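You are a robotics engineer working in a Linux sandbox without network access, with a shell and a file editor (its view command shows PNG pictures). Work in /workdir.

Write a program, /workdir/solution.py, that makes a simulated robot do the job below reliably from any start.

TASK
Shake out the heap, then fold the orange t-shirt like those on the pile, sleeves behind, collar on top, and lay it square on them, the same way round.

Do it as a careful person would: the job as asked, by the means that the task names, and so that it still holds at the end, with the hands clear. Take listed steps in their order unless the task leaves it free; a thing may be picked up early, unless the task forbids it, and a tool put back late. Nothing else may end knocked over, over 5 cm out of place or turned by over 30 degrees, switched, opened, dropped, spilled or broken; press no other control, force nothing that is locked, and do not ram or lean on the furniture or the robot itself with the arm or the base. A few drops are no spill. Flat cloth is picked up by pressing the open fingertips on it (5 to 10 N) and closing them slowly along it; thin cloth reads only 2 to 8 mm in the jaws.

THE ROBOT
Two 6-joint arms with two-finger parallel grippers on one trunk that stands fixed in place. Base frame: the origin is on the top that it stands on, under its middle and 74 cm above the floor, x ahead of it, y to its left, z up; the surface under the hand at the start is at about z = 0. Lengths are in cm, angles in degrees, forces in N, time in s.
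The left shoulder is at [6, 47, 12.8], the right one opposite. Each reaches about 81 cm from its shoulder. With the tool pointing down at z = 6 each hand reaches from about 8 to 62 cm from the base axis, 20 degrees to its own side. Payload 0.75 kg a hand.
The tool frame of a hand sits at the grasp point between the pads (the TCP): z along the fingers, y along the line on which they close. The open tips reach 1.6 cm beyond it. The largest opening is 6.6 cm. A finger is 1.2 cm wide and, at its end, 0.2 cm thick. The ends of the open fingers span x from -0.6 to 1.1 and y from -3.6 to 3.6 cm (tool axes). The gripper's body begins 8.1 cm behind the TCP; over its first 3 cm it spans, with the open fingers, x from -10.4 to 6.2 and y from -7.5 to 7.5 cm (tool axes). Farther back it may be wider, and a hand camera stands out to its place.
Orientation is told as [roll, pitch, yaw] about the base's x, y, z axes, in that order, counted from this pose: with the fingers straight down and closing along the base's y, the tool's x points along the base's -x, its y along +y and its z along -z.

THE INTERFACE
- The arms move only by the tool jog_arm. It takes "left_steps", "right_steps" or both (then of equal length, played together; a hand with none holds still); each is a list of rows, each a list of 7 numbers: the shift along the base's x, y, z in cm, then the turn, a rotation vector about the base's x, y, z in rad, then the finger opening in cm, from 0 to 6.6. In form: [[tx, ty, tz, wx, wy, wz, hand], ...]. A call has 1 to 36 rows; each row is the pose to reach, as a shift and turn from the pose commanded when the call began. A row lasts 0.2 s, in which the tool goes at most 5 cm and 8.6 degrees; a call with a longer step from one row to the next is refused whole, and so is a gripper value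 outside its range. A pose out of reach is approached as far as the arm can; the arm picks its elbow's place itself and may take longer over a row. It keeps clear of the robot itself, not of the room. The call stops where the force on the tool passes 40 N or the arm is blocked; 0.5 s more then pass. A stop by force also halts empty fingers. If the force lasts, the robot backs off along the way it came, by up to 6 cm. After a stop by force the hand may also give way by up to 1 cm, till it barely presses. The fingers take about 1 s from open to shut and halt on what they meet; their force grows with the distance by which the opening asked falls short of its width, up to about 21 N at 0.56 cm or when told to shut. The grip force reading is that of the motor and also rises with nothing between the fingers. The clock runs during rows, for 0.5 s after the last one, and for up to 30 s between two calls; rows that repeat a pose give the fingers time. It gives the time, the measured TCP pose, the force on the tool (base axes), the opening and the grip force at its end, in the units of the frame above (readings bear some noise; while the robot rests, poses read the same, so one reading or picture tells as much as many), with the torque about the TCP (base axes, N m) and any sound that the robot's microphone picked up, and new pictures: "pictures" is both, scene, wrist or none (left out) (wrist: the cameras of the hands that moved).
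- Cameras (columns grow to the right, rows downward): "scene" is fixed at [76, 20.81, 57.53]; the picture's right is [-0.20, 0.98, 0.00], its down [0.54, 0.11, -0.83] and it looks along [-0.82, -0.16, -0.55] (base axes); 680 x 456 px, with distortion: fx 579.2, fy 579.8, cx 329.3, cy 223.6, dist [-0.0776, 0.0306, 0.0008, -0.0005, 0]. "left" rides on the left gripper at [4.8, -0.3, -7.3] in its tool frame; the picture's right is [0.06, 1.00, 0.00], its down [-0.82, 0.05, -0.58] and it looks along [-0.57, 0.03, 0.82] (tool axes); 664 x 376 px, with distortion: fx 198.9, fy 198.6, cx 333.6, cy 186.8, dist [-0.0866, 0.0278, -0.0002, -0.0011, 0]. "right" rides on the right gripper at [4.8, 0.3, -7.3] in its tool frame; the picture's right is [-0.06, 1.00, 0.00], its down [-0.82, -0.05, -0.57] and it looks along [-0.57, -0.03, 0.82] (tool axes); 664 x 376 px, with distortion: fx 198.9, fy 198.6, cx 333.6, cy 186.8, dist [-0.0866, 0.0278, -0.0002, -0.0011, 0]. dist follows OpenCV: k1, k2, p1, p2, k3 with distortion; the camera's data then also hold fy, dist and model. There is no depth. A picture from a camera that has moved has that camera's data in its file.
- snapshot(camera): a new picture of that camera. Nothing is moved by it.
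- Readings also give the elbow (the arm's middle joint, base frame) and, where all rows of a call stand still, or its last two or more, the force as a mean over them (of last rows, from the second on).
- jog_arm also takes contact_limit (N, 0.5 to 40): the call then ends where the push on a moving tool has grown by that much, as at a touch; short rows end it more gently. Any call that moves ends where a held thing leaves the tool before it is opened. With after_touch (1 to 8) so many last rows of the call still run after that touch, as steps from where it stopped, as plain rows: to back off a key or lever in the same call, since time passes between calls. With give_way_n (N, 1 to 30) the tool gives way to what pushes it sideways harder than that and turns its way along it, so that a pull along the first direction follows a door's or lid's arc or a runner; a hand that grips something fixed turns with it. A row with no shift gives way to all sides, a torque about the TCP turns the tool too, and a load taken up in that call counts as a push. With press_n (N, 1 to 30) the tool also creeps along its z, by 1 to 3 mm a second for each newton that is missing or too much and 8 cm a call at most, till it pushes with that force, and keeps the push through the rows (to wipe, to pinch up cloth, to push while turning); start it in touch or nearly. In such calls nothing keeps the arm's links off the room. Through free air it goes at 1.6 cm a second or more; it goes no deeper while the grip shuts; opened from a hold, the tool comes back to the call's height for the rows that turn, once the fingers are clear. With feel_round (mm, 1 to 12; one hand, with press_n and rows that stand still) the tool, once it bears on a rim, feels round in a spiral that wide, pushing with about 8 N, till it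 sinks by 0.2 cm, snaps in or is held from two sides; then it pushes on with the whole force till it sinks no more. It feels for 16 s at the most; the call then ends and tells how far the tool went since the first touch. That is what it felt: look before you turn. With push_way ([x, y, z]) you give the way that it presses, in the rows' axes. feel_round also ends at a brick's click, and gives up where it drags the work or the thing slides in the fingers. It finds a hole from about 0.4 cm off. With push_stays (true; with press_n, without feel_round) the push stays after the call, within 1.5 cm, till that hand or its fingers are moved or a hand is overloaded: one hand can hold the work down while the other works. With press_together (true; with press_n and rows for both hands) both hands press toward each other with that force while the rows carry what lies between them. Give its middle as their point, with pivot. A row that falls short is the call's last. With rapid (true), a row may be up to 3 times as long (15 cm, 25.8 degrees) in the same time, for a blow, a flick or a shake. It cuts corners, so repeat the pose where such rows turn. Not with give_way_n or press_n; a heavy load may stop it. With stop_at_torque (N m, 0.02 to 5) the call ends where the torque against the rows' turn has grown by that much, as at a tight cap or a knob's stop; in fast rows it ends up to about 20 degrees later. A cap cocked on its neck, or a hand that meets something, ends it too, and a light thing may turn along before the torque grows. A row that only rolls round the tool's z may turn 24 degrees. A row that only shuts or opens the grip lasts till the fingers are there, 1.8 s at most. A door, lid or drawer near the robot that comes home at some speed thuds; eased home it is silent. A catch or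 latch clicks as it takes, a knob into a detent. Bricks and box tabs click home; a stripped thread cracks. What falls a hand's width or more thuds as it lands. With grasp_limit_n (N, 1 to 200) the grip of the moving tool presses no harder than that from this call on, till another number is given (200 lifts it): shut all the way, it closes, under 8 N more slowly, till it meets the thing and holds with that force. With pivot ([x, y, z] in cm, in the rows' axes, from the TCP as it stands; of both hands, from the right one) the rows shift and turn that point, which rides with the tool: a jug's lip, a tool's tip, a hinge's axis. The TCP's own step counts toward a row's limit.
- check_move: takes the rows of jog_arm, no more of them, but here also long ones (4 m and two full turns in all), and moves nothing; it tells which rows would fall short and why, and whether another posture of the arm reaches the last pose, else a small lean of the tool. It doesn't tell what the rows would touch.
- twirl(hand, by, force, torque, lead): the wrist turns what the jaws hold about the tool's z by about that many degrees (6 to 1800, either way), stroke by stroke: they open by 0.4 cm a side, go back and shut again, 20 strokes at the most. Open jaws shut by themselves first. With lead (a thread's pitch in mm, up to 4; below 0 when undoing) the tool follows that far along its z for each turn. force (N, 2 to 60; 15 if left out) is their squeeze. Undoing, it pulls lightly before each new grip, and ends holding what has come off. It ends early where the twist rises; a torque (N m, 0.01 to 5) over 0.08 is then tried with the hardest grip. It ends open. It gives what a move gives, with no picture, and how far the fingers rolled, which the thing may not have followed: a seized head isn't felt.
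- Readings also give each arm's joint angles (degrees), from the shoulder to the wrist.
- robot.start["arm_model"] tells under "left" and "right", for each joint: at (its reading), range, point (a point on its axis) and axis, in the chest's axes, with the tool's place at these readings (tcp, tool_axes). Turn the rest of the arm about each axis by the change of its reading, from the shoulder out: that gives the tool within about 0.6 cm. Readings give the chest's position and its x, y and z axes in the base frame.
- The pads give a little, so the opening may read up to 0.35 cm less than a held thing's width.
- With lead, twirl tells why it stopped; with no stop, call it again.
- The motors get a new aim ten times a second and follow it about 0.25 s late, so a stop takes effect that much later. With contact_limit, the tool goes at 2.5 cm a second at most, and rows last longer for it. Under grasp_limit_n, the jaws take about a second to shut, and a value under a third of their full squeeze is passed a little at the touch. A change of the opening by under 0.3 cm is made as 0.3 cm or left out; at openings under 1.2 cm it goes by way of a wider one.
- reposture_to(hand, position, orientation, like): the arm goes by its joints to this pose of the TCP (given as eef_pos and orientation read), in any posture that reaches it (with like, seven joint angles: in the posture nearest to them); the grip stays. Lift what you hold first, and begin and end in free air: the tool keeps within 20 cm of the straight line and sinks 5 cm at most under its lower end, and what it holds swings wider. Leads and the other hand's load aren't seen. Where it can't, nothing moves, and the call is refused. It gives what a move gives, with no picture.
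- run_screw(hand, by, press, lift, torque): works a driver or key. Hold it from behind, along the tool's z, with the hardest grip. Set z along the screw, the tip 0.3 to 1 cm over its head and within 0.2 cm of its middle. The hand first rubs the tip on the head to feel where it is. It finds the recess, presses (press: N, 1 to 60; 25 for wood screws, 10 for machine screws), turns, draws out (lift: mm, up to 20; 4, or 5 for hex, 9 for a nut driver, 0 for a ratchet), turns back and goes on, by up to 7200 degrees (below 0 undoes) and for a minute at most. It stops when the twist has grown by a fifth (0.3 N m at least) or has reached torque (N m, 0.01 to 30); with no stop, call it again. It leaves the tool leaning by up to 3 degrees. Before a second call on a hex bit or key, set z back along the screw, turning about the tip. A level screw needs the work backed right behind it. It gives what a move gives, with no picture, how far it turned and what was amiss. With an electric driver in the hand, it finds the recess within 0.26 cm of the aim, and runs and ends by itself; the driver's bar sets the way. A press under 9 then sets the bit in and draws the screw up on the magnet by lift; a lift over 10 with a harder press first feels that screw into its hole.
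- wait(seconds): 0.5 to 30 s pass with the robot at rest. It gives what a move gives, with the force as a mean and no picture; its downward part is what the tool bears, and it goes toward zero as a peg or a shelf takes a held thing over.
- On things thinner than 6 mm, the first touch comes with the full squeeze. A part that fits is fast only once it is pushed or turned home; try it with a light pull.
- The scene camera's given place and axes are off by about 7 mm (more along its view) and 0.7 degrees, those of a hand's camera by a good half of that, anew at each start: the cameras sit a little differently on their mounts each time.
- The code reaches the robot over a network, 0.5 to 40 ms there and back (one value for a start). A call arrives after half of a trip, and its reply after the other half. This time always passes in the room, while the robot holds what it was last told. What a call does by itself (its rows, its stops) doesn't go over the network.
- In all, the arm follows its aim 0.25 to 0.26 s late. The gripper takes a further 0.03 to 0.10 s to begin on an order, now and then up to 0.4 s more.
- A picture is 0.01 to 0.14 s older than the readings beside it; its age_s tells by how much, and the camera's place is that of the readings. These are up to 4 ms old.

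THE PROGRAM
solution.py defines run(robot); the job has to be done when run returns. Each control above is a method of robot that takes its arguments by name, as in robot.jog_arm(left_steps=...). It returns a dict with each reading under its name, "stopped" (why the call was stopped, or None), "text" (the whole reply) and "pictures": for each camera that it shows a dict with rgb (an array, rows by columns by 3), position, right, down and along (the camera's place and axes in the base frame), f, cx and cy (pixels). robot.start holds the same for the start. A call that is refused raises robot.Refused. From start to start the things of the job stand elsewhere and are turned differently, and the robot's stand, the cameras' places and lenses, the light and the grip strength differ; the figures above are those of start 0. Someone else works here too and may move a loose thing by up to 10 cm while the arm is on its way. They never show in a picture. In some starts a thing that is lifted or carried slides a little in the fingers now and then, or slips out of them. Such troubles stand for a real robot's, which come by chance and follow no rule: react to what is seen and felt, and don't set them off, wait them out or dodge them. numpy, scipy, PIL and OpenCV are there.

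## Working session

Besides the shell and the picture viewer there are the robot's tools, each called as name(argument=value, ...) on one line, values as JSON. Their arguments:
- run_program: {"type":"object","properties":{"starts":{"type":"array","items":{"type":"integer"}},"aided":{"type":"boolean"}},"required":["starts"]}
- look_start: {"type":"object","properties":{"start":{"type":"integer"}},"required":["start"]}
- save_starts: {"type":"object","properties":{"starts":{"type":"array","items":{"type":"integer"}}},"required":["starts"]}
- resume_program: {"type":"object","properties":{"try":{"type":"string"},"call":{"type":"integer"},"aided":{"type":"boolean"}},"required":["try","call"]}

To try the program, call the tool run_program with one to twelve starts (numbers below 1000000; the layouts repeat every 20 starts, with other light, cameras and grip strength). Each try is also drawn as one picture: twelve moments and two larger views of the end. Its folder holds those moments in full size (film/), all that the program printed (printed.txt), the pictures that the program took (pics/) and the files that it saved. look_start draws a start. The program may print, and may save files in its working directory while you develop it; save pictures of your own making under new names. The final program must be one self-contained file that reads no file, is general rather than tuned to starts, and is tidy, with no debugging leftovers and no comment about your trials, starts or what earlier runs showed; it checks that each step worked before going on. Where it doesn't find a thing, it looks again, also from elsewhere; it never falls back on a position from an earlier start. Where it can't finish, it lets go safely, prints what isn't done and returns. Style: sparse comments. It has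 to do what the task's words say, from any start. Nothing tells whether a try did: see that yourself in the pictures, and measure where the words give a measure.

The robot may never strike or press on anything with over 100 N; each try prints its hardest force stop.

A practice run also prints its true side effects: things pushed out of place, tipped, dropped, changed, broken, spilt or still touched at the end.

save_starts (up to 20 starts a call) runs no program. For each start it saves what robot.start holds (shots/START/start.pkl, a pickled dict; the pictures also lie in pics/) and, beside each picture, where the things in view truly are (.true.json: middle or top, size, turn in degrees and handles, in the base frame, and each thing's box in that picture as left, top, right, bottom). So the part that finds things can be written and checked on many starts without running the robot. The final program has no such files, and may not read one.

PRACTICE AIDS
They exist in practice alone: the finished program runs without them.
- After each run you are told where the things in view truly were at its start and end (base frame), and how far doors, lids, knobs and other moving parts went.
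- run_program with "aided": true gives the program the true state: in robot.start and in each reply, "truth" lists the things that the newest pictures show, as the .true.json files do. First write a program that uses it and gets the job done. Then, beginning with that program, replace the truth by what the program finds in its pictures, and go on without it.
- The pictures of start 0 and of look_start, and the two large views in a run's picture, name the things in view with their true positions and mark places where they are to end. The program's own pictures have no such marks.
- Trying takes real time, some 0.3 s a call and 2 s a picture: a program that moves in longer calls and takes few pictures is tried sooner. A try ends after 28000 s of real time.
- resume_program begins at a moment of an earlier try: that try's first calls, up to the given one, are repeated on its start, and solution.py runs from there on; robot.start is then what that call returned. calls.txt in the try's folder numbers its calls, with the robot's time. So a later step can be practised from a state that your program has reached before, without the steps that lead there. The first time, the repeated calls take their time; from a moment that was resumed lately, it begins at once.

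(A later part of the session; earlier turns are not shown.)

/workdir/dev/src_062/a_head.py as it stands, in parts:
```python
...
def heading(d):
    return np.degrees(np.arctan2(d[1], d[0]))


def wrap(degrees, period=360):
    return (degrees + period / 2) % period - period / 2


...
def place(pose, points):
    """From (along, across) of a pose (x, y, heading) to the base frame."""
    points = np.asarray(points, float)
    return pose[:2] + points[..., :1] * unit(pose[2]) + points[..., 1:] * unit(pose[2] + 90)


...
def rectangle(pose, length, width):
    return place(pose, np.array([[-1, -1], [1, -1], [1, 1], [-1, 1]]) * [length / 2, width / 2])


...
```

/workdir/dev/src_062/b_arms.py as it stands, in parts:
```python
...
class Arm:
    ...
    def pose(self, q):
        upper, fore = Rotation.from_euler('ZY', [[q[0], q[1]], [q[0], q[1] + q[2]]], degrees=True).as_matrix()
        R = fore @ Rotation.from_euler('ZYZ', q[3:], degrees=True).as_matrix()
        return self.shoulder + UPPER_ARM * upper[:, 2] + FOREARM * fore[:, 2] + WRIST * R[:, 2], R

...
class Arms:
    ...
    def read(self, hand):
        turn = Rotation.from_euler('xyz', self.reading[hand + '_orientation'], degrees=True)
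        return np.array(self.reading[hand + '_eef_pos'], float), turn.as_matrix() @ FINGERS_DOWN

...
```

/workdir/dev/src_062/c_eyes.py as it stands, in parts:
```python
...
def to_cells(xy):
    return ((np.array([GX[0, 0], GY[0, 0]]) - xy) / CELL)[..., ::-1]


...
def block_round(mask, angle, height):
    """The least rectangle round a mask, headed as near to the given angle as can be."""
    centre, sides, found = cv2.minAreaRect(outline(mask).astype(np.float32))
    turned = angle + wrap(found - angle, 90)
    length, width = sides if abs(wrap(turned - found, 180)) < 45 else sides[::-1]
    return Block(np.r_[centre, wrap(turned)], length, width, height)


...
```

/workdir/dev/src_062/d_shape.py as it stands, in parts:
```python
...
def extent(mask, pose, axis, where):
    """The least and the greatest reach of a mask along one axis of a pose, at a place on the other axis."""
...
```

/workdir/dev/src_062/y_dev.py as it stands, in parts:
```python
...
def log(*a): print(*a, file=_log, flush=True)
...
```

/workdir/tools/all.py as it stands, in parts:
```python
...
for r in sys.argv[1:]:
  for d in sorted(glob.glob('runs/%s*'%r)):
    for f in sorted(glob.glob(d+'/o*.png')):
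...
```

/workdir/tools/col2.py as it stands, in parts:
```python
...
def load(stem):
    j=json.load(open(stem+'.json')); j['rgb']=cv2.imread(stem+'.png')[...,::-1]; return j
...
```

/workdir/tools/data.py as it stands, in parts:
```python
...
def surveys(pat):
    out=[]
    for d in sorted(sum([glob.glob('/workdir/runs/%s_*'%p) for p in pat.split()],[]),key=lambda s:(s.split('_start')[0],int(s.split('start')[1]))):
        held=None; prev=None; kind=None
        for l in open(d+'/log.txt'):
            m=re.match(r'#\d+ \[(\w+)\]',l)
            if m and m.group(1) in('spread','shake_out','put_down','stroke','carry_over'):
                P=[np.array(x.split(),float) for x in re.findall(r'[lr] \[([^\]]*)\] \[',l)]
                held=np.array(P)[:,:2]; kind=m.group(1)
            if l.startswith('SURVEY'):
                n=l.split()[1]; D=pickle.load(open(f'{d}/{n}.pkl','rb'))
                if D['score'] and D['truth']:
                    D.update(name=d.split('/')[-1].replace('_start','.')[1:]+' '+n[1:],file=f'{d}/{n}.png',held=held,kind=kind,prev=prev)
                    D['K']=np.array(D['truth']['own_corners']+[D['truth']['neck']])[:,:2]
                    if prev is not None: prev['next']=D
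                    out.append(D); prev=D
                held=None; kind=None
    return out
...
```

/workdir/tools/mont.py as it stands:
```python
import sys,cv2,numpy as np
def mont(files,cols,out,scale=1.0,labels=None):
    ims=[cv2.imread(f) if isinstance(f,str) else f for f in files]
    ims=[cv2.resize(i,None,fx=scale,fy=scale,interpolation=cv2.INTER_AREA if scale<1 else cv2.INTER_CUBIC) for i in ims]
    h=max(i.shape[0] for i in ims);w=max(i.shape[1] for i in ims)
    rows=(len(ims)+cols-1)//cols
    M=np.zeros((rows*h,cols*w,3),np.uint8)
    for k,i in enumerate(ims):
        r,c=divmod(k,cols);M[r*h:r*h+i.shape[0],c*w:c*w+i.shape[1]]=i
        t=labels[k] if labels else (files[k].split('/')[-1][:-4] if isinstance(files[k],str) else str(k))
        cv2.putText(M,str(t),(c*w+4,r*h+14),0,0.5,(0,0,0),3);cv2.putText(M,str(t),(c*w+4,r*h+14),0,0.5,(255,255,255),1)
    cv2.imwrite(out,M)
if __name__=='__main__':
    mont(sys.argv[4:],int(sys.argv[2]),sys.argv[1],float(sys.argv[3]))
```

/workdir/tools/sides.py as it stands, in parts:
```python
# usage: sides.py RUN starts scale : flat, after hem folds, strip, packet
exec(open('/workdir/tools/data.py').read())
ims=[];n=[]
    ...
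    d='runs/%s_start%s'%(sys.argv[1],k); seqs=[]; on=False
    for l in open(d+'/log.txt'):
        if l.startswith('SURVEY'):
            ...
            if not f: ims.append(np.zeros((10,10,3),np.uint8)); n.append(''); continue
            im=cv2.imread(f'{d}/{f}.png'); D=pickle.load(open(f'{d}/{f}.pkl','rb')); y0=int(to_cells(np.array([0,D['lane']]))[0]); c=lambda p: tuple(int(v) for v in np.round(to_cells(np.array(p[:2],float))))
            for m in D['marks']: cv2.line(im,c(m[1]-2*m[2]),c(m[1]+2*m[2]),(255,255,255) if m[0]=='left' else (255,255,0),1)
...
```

View /workdir/v/a.png

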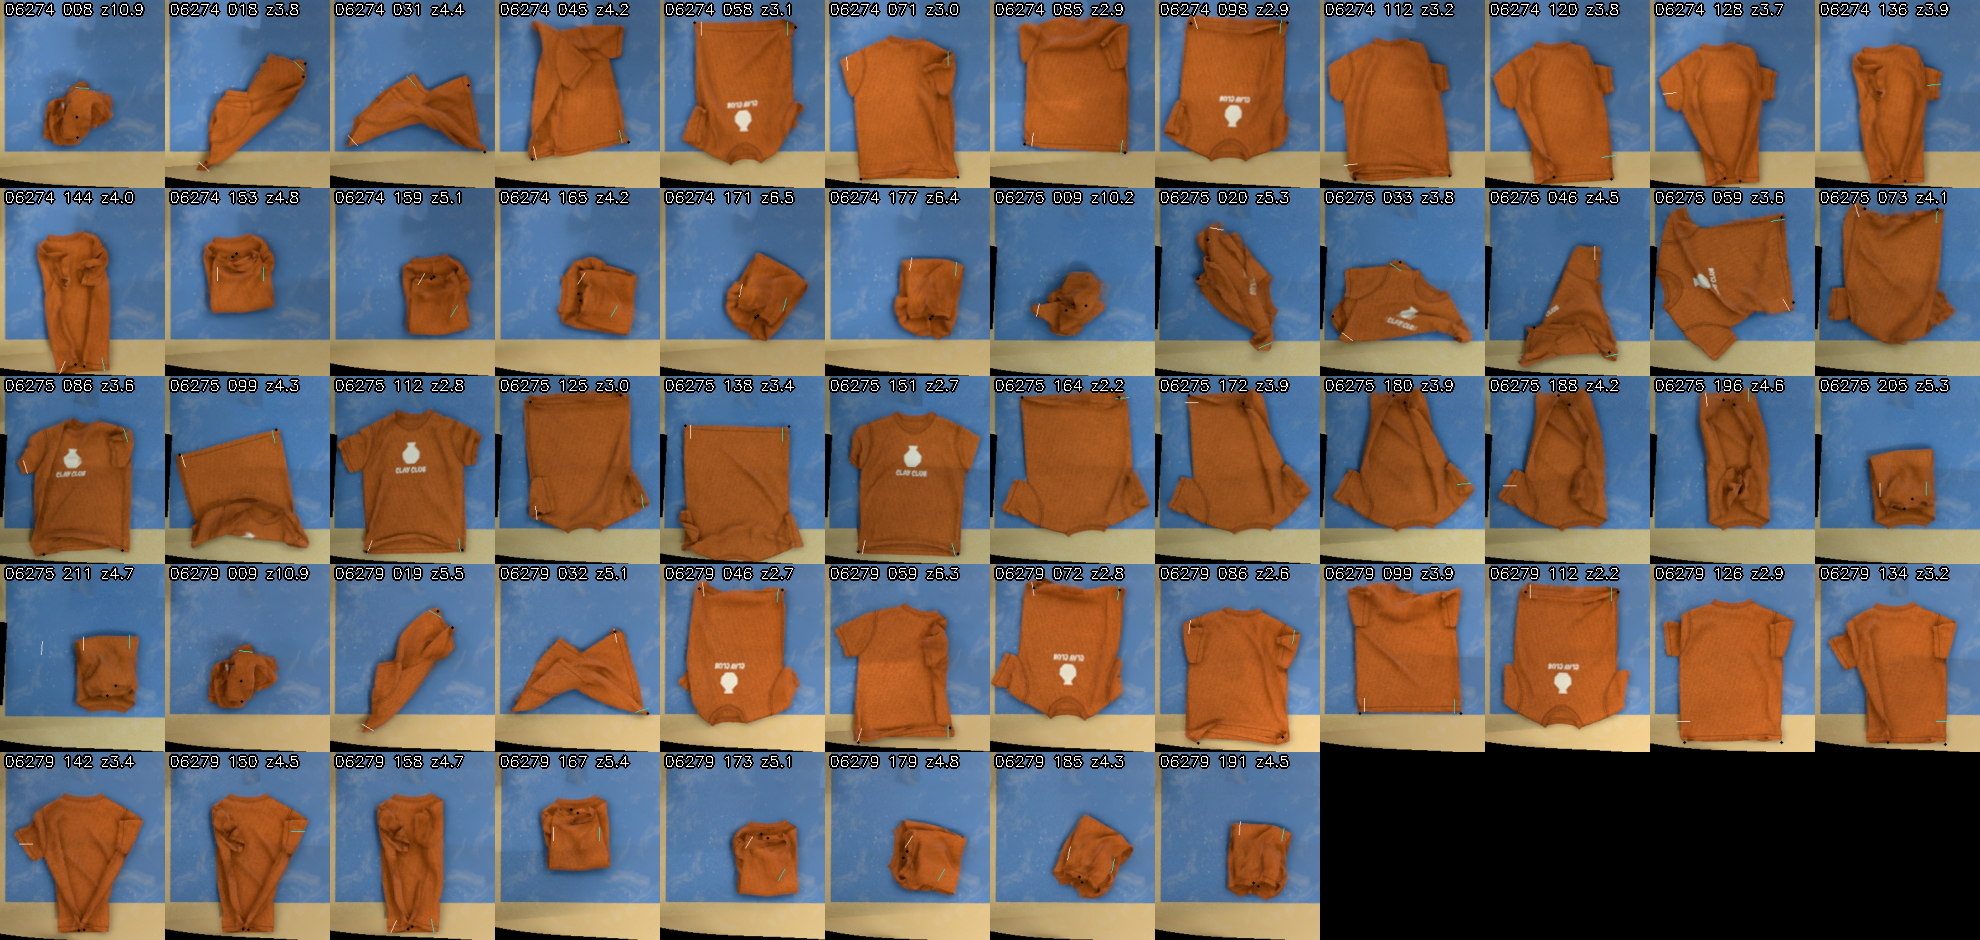

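```bash
cd /workdir && python3 tools/sides.py 062 73,75,80,81,82,84,86,88,89,90 1.0; python3 - <<'E'
exec(open('/workdir/tools/data.py').read())
ims=[];n=[]
for k in (73,74,75,79,80,81,82,84,86,88,89,90):
    d='runs/062_start%d'%k
    L=[l for l in open(d+'/log.txt')]
    im=cv2.imread(d+'/e_top.png')
    T=[l for l in L if l.startswith('END')][0]; T=eval(T[T.index('{'):])
    P=[l for l in L if l.startswith('PILE')][-1]; c,y=eval(P.split('true ')[1]); P=np.r_[c[:2],y]
    M=np.float32(to_cells(place(P,np.array([[17,15],[17,-15],[-17,15]])))); A=cv2.getAffineTransform(M,np.float32([[0,0],[300,0],[0,340]]))
    o=cv2.warpAffine(im,A,(300,340),flags=cv2.INTER_CUBIC)
    cv2.rectangle(o,(150-94,170-114),(150+94,170+114),(255,255,255),1)
    ims.append(o); n.append(str(k))
mont(ims,6,'v/b.png',1,n)
E
```

```text
(no output)
```

View /workdir/v/a.png

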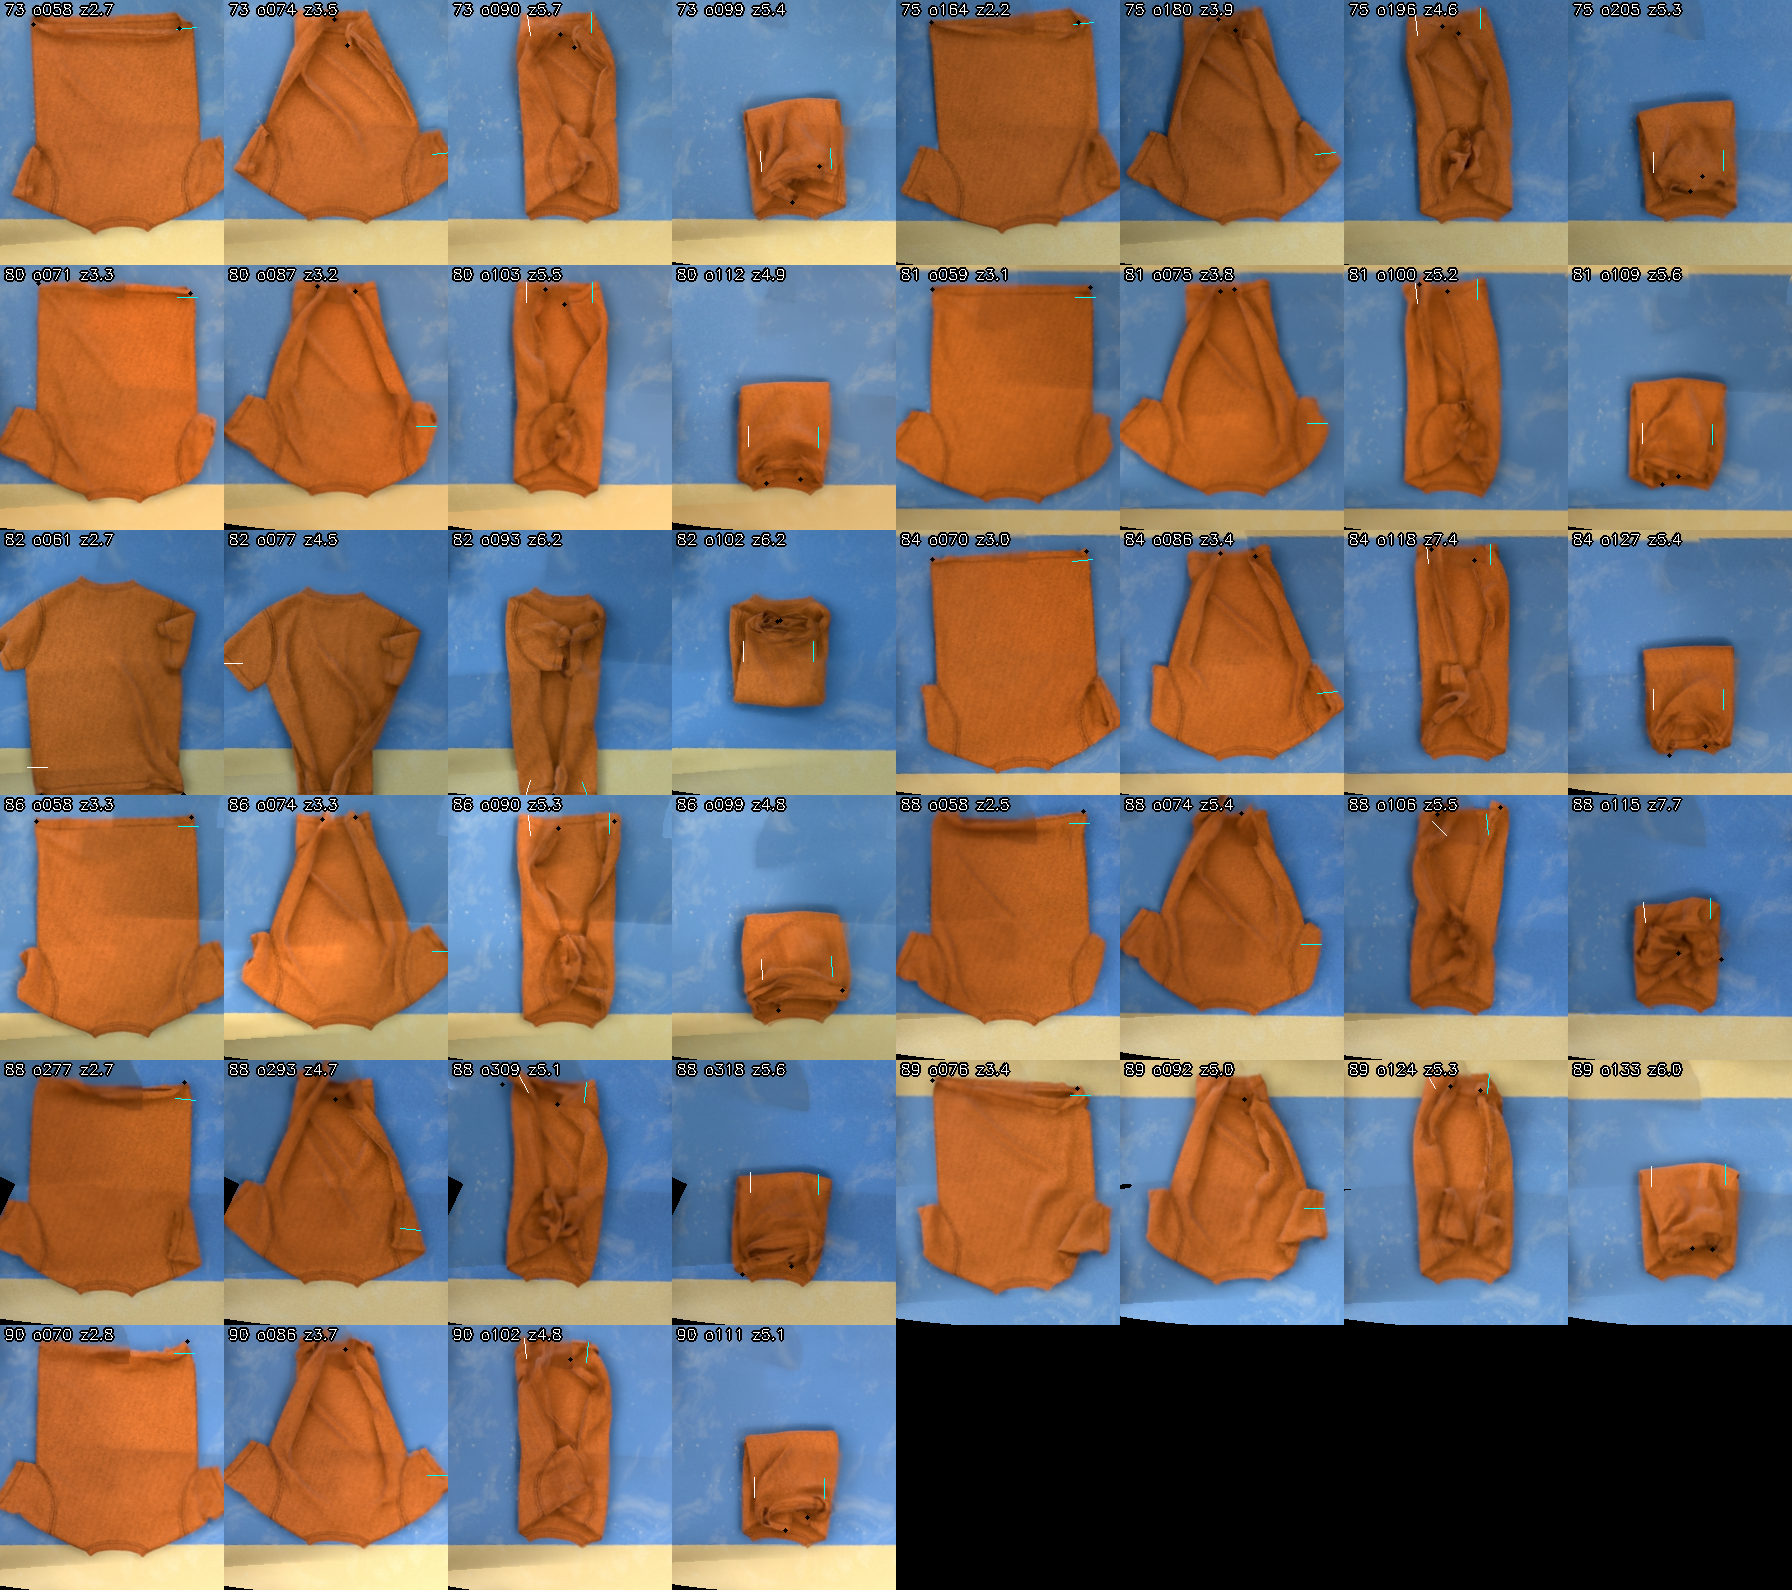

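View /workdir/v/b.png

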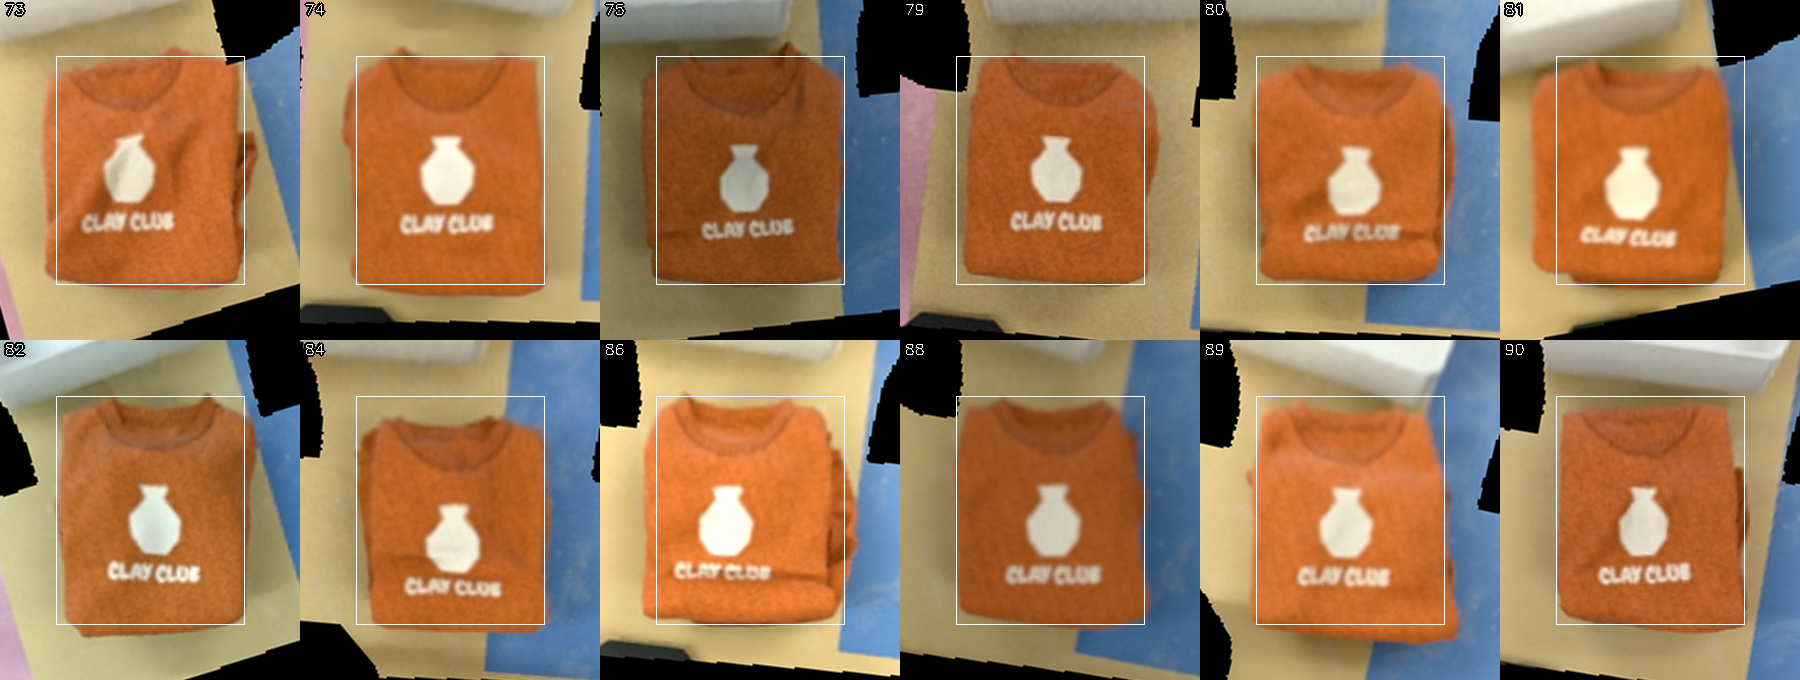

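```bash
cd /workdir && cat > tools/shear.py <<'E'
exec(open('/workdir/tools/data.py').read())
np.set_printoptions(precision=1,suppress=True,linewidth=200)
ims=[];n=[]
for r in sys.argv[1:]:
  for d in sorted(glob.glob('runs/%s*'%r)):
    prev=None; slid=False; hands=[]
    for l in open(d+'/log.txt'):
        if '[slide_packet]' in l:
            slid=True; hands.append([np.array(x.split(),float) for x in re.findall(r'[lr] \[([^\]]*)\]',l)])
        if l.startswith('SURVEY'):
            f=l.split()[1]; D=pickle.load(open(f'{d}/{f}.pkl','rb')); D['f']=f
            if slid and prev['truth'] and D['truth']:
                a,b=prev['truth'],D['truth']; hd=heading(np.subtract(a['neck'],a['centre']))
                hd2=heading(np.subtract(b['neck'],b['centre']))
                if abs(wrap(hd2-hd))<30:
                    print(d[5:],f,'hd %.0f'%hd,'neck',np.subtract(b['neck'],a['neck'])[:2],'hem',(np.mean(b['own_corners'][:2],0)-np.mean(a['own_corners'][:2],0))[:2],'c',np.subtract(b['centre'],a['centre'])[:2],'hands',*[(hands[0][i][:2]-[m[1] for m in prev['marks']][i]) for i in (0,1)])
                    for X in (prev,D):
                        im=cv2.imread(f"{d}/{X['f']}.png"); c=np.round(to_cells(np.array(X['truth']['centre'][:2]))).astype(int)
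                        ims.append(im[c[1]-80:c[1]+80,c[0]-75:c[0]+75]); n.append(d[14:]+X['f'])
            prev=D; slid=False; hands=[]
mont(ims,10,'v/a.png',1.25,n)
E
python3 tools/shear.py 051 062
```

```text
051_start63 o107 hd 6 neck [-9.1 -7.4] hem [-9.1 -7.7] c [-9.1 -7.6] hands [-9.  -7.1] [-8.4 -7.2]
051_start63 o125 hd 160 neck [ 0.  -3.4] hem [ 0.7 -2.4] c [0.7 0.5] hands [-1.6  1.2] [ 3.5 -0.1]
051_start64 o209 hd -2 neck [-7.7 -7.8] hem [-7.6 -8.1] c [-7.7 -7.9] hands [-8.4 -7.7] [-8.4 -8.2]
051_start64 o227 hd 153 neck [-1.2 -4.1] hem [-0.9 -3.2] c [0.3 0.2] hands [-3.8  0. ] [ 2.5 -1.1]
051_start65 o093 hd -178 neck [ 1.9 -7.5] hem [ 1.8 -7.6] c [ 1.8 -7.6] hands [ 3.  -8.3] [ 2.7 -8.4]
051_start66 o092 hd -179 neck [  0.6 -11.6] hem [  0.7 -10.8] c [  0.5 -11.1] hands [  0.4 -10.7] [ -0.1 -11.1]
051_start67 o108 hd 1 neck [-7.8 -6.2] hem [-7.8 -6.6] c [-7.8 -6.4] hands [-7.7 -5.5] [-8.4 -6.4]
051_start70 o101 hd -176 neck [ 0.4 -7.4] hem [-0.1 -7.8] c [ 0.3 -7.9] hands [ 0.1 -8.1] [-0.6 -8.3]
051_start71 o131 hd 6 neck [-7.1 -7.3] hem [-7.  -7.7] c [-7.1 -7.5] hands [-7.6 -7.9] [-7.2 -7.9]
051_start71 o149 hd -147 neck [-0.9  2.7] hem [-0.4  2. ] c [ 0.4 -0.4] hands [3.  0.2] [-2.9 -0.5]
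051_start72 o105 hd -142 neck [-2.5  2.9] hem [-0.8  2.2] c [-0.5 -0.4] hands [2.3 1.1] [-3.5 -0.1]
051_start76 o105 hd 151 neck [-1.9 -4.4] hem [-0.2 -2.6] c [0.4 0.4] hands [-4.  -0.3] [ 2.7 -2. ]
051_start77 o133 hd -174 neck [ 0.9 -6.5] hem [ 0.8 -6.9] c [ 1.1 -7.3] hands [ 1.3 -7.7] [ 0.1 -8.1]
051_start78 o123 hd 2 neck [-7.8 -5.3] hem [-7.8 -5. ] c [-7.8 -5.1] hands [-8.  -5.7] [-8.2 -5.5]
051_start78 o141 hd -147 neck [-1.9  4.4] hem [-0.9  2.6] c [0.  0.3] hands [2.8 1.3] [-3.9  0.6]
062_start73 o105 hd 173 neck [ 1.  -4.1] hem [ 0.6 -4.6] c [ 0.8 -5.3] hands [ 1.7 -5.3] [ 1.  -5.4]
062_start74 o159 hd 10 neck [-6.4 -9.7] hem [ -6.6 -10. ] c [-6.7 -9.8] hands [ -7.2 -10.3] [-6.8 -9.8]
062_start74 o177 hd 153 neck [-1.  -5.3] hem [-0.3 -2.9] c [0.4 0.4] hands [-4.3  0.1] [ 3.9 -0.6]
062_start75 o211 hd -175 neck [ 0.7 -4.5] hem [ 0.5 -5.5] c [ 0.8 -5.8] hands [ 2.  -6.1] [ 0.8 -6.9]
062_start79 o173 hd 0 neck [-7.5 -7.8] hem [-7.6 -7.8] c [-7.7 -7.7] hands [-8.  -7.8] [-7.8 -7.6]
062_start79 o191 hd 145 neck [-2.4 -4.3] hem [-1.5 -3.1] c [-0.4  0. ] hands [-3.5 -0. ] [ 2.6 -0.6]
062_start80 o118 hd 179 neck [ 2.7 -5.6] hem [ 2.8 -5.8] c [ 2.8 -5.9] hands [ 2.6 -6.3] [ 3. -7.]
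062_start81 o115 hd -176 neck [ 2.3 -7.6] hem [ 2.3 -7.5] c [ 2.4 -7.7] hands [ 2.7 -7.4] [ 2.5 -8.4]
062_start82 o108 hd 0 neck [-6.3 -8. ] hem [-5.9 -8.4] c [-6.4 -8. ] hands [-6.2 -7.7] [-6.9 -8.4]
062_start84 o133 hd 178 neck [ 2.6 -6.7] hem [ 2.6 -6.7] c [ 2.6 -6.8] hands [ 2.  -6.7] [ 1.8 -7. ]
062_start86 o105 hd -179 neck [ 3.2 -8.2] hem [ 2.5 -9.2] c [ 3.3 -9. ] hands [ 3.7 -8.6] [ 2.1 -9.3]
062_start90 o117 hd 170 neck [ 1.4 -5.2] hem [ 1.3 -6. ] c [ 1.2 -5.7] hands [ 1.  -6.8] [ 1.1 -6.9]
```

View /workdir/v/a.png

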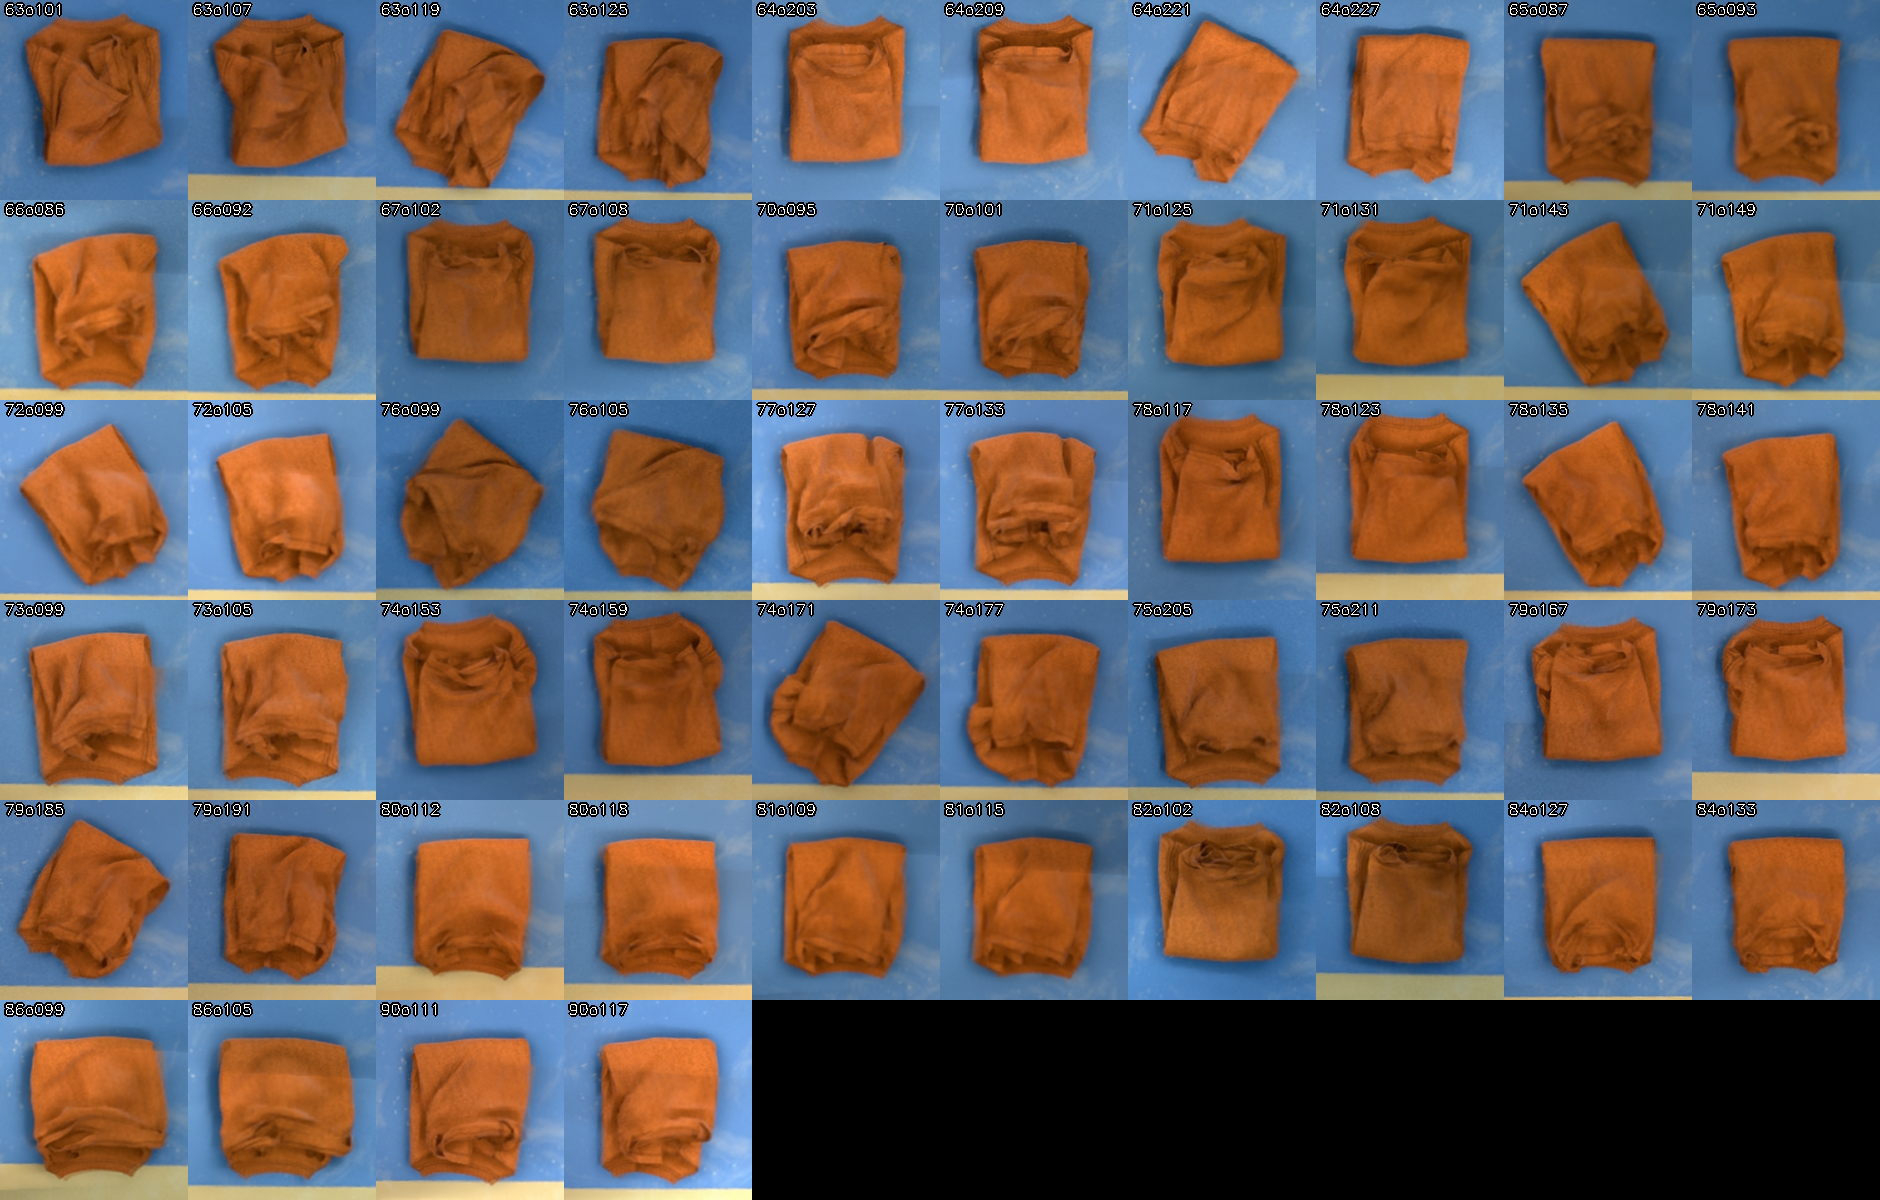

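```bash
cd /workdir && grep -h "^END" runs/062_start86/log.txt; cat > tools/widths.py <<'E'
exec(open('/workdir/tools/data.py').read())
np.set_printoptions(precision=1,suppress=True,linewidth=220)
rows={0:[],1:[]}
for r in sys.argv[1:]:
  for d in sorted(glob.glob('runs/%s*'%r)):
    last=None; on=False
    for l in open(d+'/log.txt'):
        if l.startswith('SURVEY'):
            f=l.split()[1]; last=pickle.load(open(f'{d}/{f}.pkl','rb'))
            if last['score']: pose=last['pose']; on=False
        if l.startswith('FOLD'): on=True
        if '[carry_over]' in l and ' | ' in l and on:
            on=False; b=block_round(last['mask'],pose[2],0)
            E=np.array([extent(last['mask'],pose,1,a) for a in (-18,-12,-6,0,6,12)]); far=abs(pose[2])>90
            rows[int(far)].append(E); print(d[5:],'far' if far else 'near','%.1f %.1f'%b[1:3],'w',np.ptp(E,axis=1),'c(+left)',E.mean(1)*(-1 if far else 1))
for k in rows:
    if rows[k]: E=np.array(rows[k]); print(k,np.ptp(E,axis=2).mean(0),np.ptp(E,axis=2).std(0),E.mean((0,2))*(-1 if k else 1))
E
python3 tools/widths.py 062; python3 tools/widths.py 051 | tail -2
python3 - <<'E'
exec(open('/workdir/tools/data.py').read())
for r in ('051','062'):
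  for d in sorted(glob.glob('runs/%s*'%r)):
    L=[l for l in open(d+'/log.txt')]
    T=[l for l in L if l.startswith('END')][0]; T=eval(T[T.index('{'):])
    print(d[5:],{k:v for k,v in T.items() if k in('size','length','width','yaw','top_z')})
E
```

```text
END {'name': 'orange t-shirt', 'centre': [29.9, 38.1, 5.5], 'corners': [[41.7, 31.0, 5.4], [40.7, 47.6, 4.3], [19.4, 46.1, 6.2], [21.6, 27.5, 6.2]], 'top_z': 7.9, 'own_corners': [[37.2, 44.0, 4.8], [38.7, 28.8, 4.6], [30.8, 37.5, 6.6], [33.3, 40.4, 5.1]], 'lies_open': 0.31, 'neck': [41.9, 39.7, 4.3]}
062_start73 far 41.7 19.3 w [16.7 19.1 18.7 18.2 18.2 18.2] c(+left) [0.8 0.2 0.2 0.4 0.4 0.6]
062_start74 near 42.2 20.9 w [16.7 17.9 18.9 19.1 18.9 20.7] c(+left) [-0.8 -0.7 -0.9 -1.1 -0.9 -0.9]
062_start75 far 42.3 19.7 w [17.2 18.6 18.6 18.8 18.4 18. ] c(+left) [ 1.2  0.4 -0.6 -0.7 -0.4 -0.3]
062_start79 near 41.8 19.8 w [15.6 16.5 18.  18.2 18.6 19.4] c(+left) [-0.7 -0.5 -0.3 -0.2 -0.2  0.2]
062_start80 far 42.7 18.4 w [17.4 18.4 17.9 17.2 17.2 17. ] c(+left) [0.8 0.5 0.2 0.2 0.2 0.3]
062_start81 far 43.4 19.1 w [15.8 17.8 18.2 18.  18.4 18.4] c(+left) [1.7 1.1 0.4 0.4 0.2 0.3]
062_start82 near 41.8 19.6 w [15.6 16.2 16.4 17.2 18.4 19.6] c(+left) [-0.6 -0.3 -0.2 -0.5 -0.7 -1.1]
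062_start84 far 43.4 18.4 w [17.6 18.  17.8 17.  16.7 17.2] c(+left) [-0.2 -0.4 -0.3  0.1  0.1  0.6]
062_start86 far 42.6 20.2 w [20.2 19.  18.4 17.8 17.6 17.8] c(+left) [-0.7 -0.1 -0.1  0.3  0.3  0.7]
062_start88 far 42.3 17.9 w [17.5 17.6 17.2 16.  15.8 16.2] c(+left) [-1.  -0.4 -0.4 -0.2  0.6  0.4]
062_start88 far 42.9 19.7 w [16.9 17.6 18.3 17.7 17.8 17.4] c(+left) [ 1.3  0.2 -0.9 -1.  -0.7 -0.6]
062_start89 far 42.7 19.4 w [15.4 17.6 19.2 19.  18.5 18. ] c(+left) [-0.6 -0.1 -0.4 -0.8 -0.9 -0.7]
062_start90 far 42.2 18.8 w [16.9 18.  18.  17.2 17.5 17.2] c(+left) [1.1 0.2 0.2 0.3 0.5 0.8]
0 [16.  16.9 17.8 18.2 18.6 19.9] [0.5 0.7 1.  0.8 0.2 0.6] [-0.7 -0.5 -0.4 -0.6 -0.6 -0.6]
1 [17.2 18.2 18.2 17.7 17.6 17.6] [1.2 0.5 0.5 0.8 0.8 0.6] [ 0.4  0.2 -0.2 -0.1  0.   0.2]
0 [16.4 17.  17.7 17.9 18.2 19.1] [1.2 0.7 0.3 0.5 0.3 0.8] [-1.  -0.7 -0.6 -0.7 -0.5 -0.5]
1 [16.7 16.9 18.2 18.  17.6 16.8] [2.6 1.6 1.4 1.2 0.7 0.6] [ 0.7  0.2 -0.  -0.1 -0.1  0.3]
051_start63 {'top_z': 8.8}
051_start64 {'top_z': 7.4}
051_start65 {'top_z': 8.2}
051_start66 {'top_z': 7.0}
051_start67 {'top_z': 8.3}
051_start68 {'top_z': 5.0}
051_start70 {'top_z': 8.3}
051_start71 {'top_z': 8.0}
051_start72 {'top_z': 8.4}
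051_start76 {'top_z': 7.8}
051_start77 {'top_z': 8.1}
051_start78 {'top_z': 7.9}
062_start73 {'top_z': 8.7}
062_start74 {'top_z': 7.6}
062_start75 {'top_z': 8.1}
062_start79 {'top_z': 7.8}
062_start80 {'top_z': 8.2}
062_start81 {'top_z': 8.1}
062_start82 {'top_z': 7.9}
062_start84 {'top_z': 8.3}
062_start86 {'top_z': 7.9}
062_start88 {'top_z': 8.2}
062_start89 {'top_z': 7.9}
062_start90 {'top_z': 7.8}
```

```bash
cd /workdir && for k in 81 84 88 89; do echo $k; grep FOLD runs/062_start$k/log.txt | tr '\n' ' ' | tr -s ' '; echo; done; python3 - <<'E'
exec(open('/workdir/tools/data.py').read())
ims=[];n=[]
for k,fs in ((81,(75,83,92,100)),(84,(86,94,102,110,118)),(88,(74,82,90,98,106)),(89,(92,100,108,116,124)),(86,(74,82,90)),(73,(74,82,90))):
    for f in sorted(glob.glob('runs/062_start%d/o*.png'%k)):
        i=int(f[-7:-4])
        if not fs[0]<=i<=fs[-1]: continue
        im=cv2.imread(f); D=pickle.load(open(f[:-3]+'pkl','rb')); y0=int(to_cells(np.array([0,D['lane']]))[0]); c=lambda p: tuple(int(v) for v in np.round(to_cells(np.array(p[:2],float))))
        for m in D['marks']: cv2.line(im,c(m[1]-2*m[2]),c(m[1]+2*m[2]),(255,255,255) if m[0]=='left' else (255,255,0),1)
        ims.append(im[45:295,y0-105:y0+105]); n.append('%d %d'%(k,i))
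mont(ims,9,'v/a.png',1,n)
E
```

```text
81
FOLD [ 1. -20. 9.9 1. 3.2 1. ] FOLD [ -1. -19.8 9.9 1. 3.2 1. ] FOLD [ 1. 5.2 10.3 1.5 4.6 1.5] FOLD [-1. 5.7 10.3 1.5 4.6 1.5] FOLD [ -1. -18.2 9.3 1. ] 
84
FOLD [ 1. -20. 9.6 1. 3.2 1. ] FOLD [ -1. -20. 9.6 1. 3.2 1. ] FOLD [ 1. 6.4 10. 1.5 4.6 1.5] FOLD [ 1. -19.8 9.6 1. 3.2 1. ] FOLD [-1. 4.9 10. 1.5 4.6 1.5] FOLD [ -1. -21.5 9. 1. ] 
88
FOLD [ 1. -19.9 9.5 1. 3.2 1. ] FOLD [ -1. -19.4 9.5 1. 3.2 1. ] FOLD [1. 4.3 9.9 1.5 4.6 1.5] FOLD [-1. 3.2 9.9 1.5 4.6 1.5] FOLD [ -1. -18.4 9.5 1. 3.2 1. ] FOLD [ 1. -21. 8.9 1. ] FOLD [ 1. -20. 9.5 1. 3.2 1. ] FOLD [ -1. -20. 9.5 1. 3.2 1. ] FOLD [1. 5.8 9.9 1.5 4.6 1.5] FOLD [-1. 4. 9.9 1.5 4.6 1.5] 
89
FOLD [ 1. -18. 9.5 1. 3.2 1. ] FOLD [ -1. -20. 9.5 1. 3.2 1. ] FOLD [1. 4.6 9.9 1.5 4.6 1.5] FOLD [-1. 5. 9.9 1.5 4.6 1.5] FOLD [ 1. -14.2 8.9 1. ] FOLD [ 1. -16. 8.9 1. ] 
```

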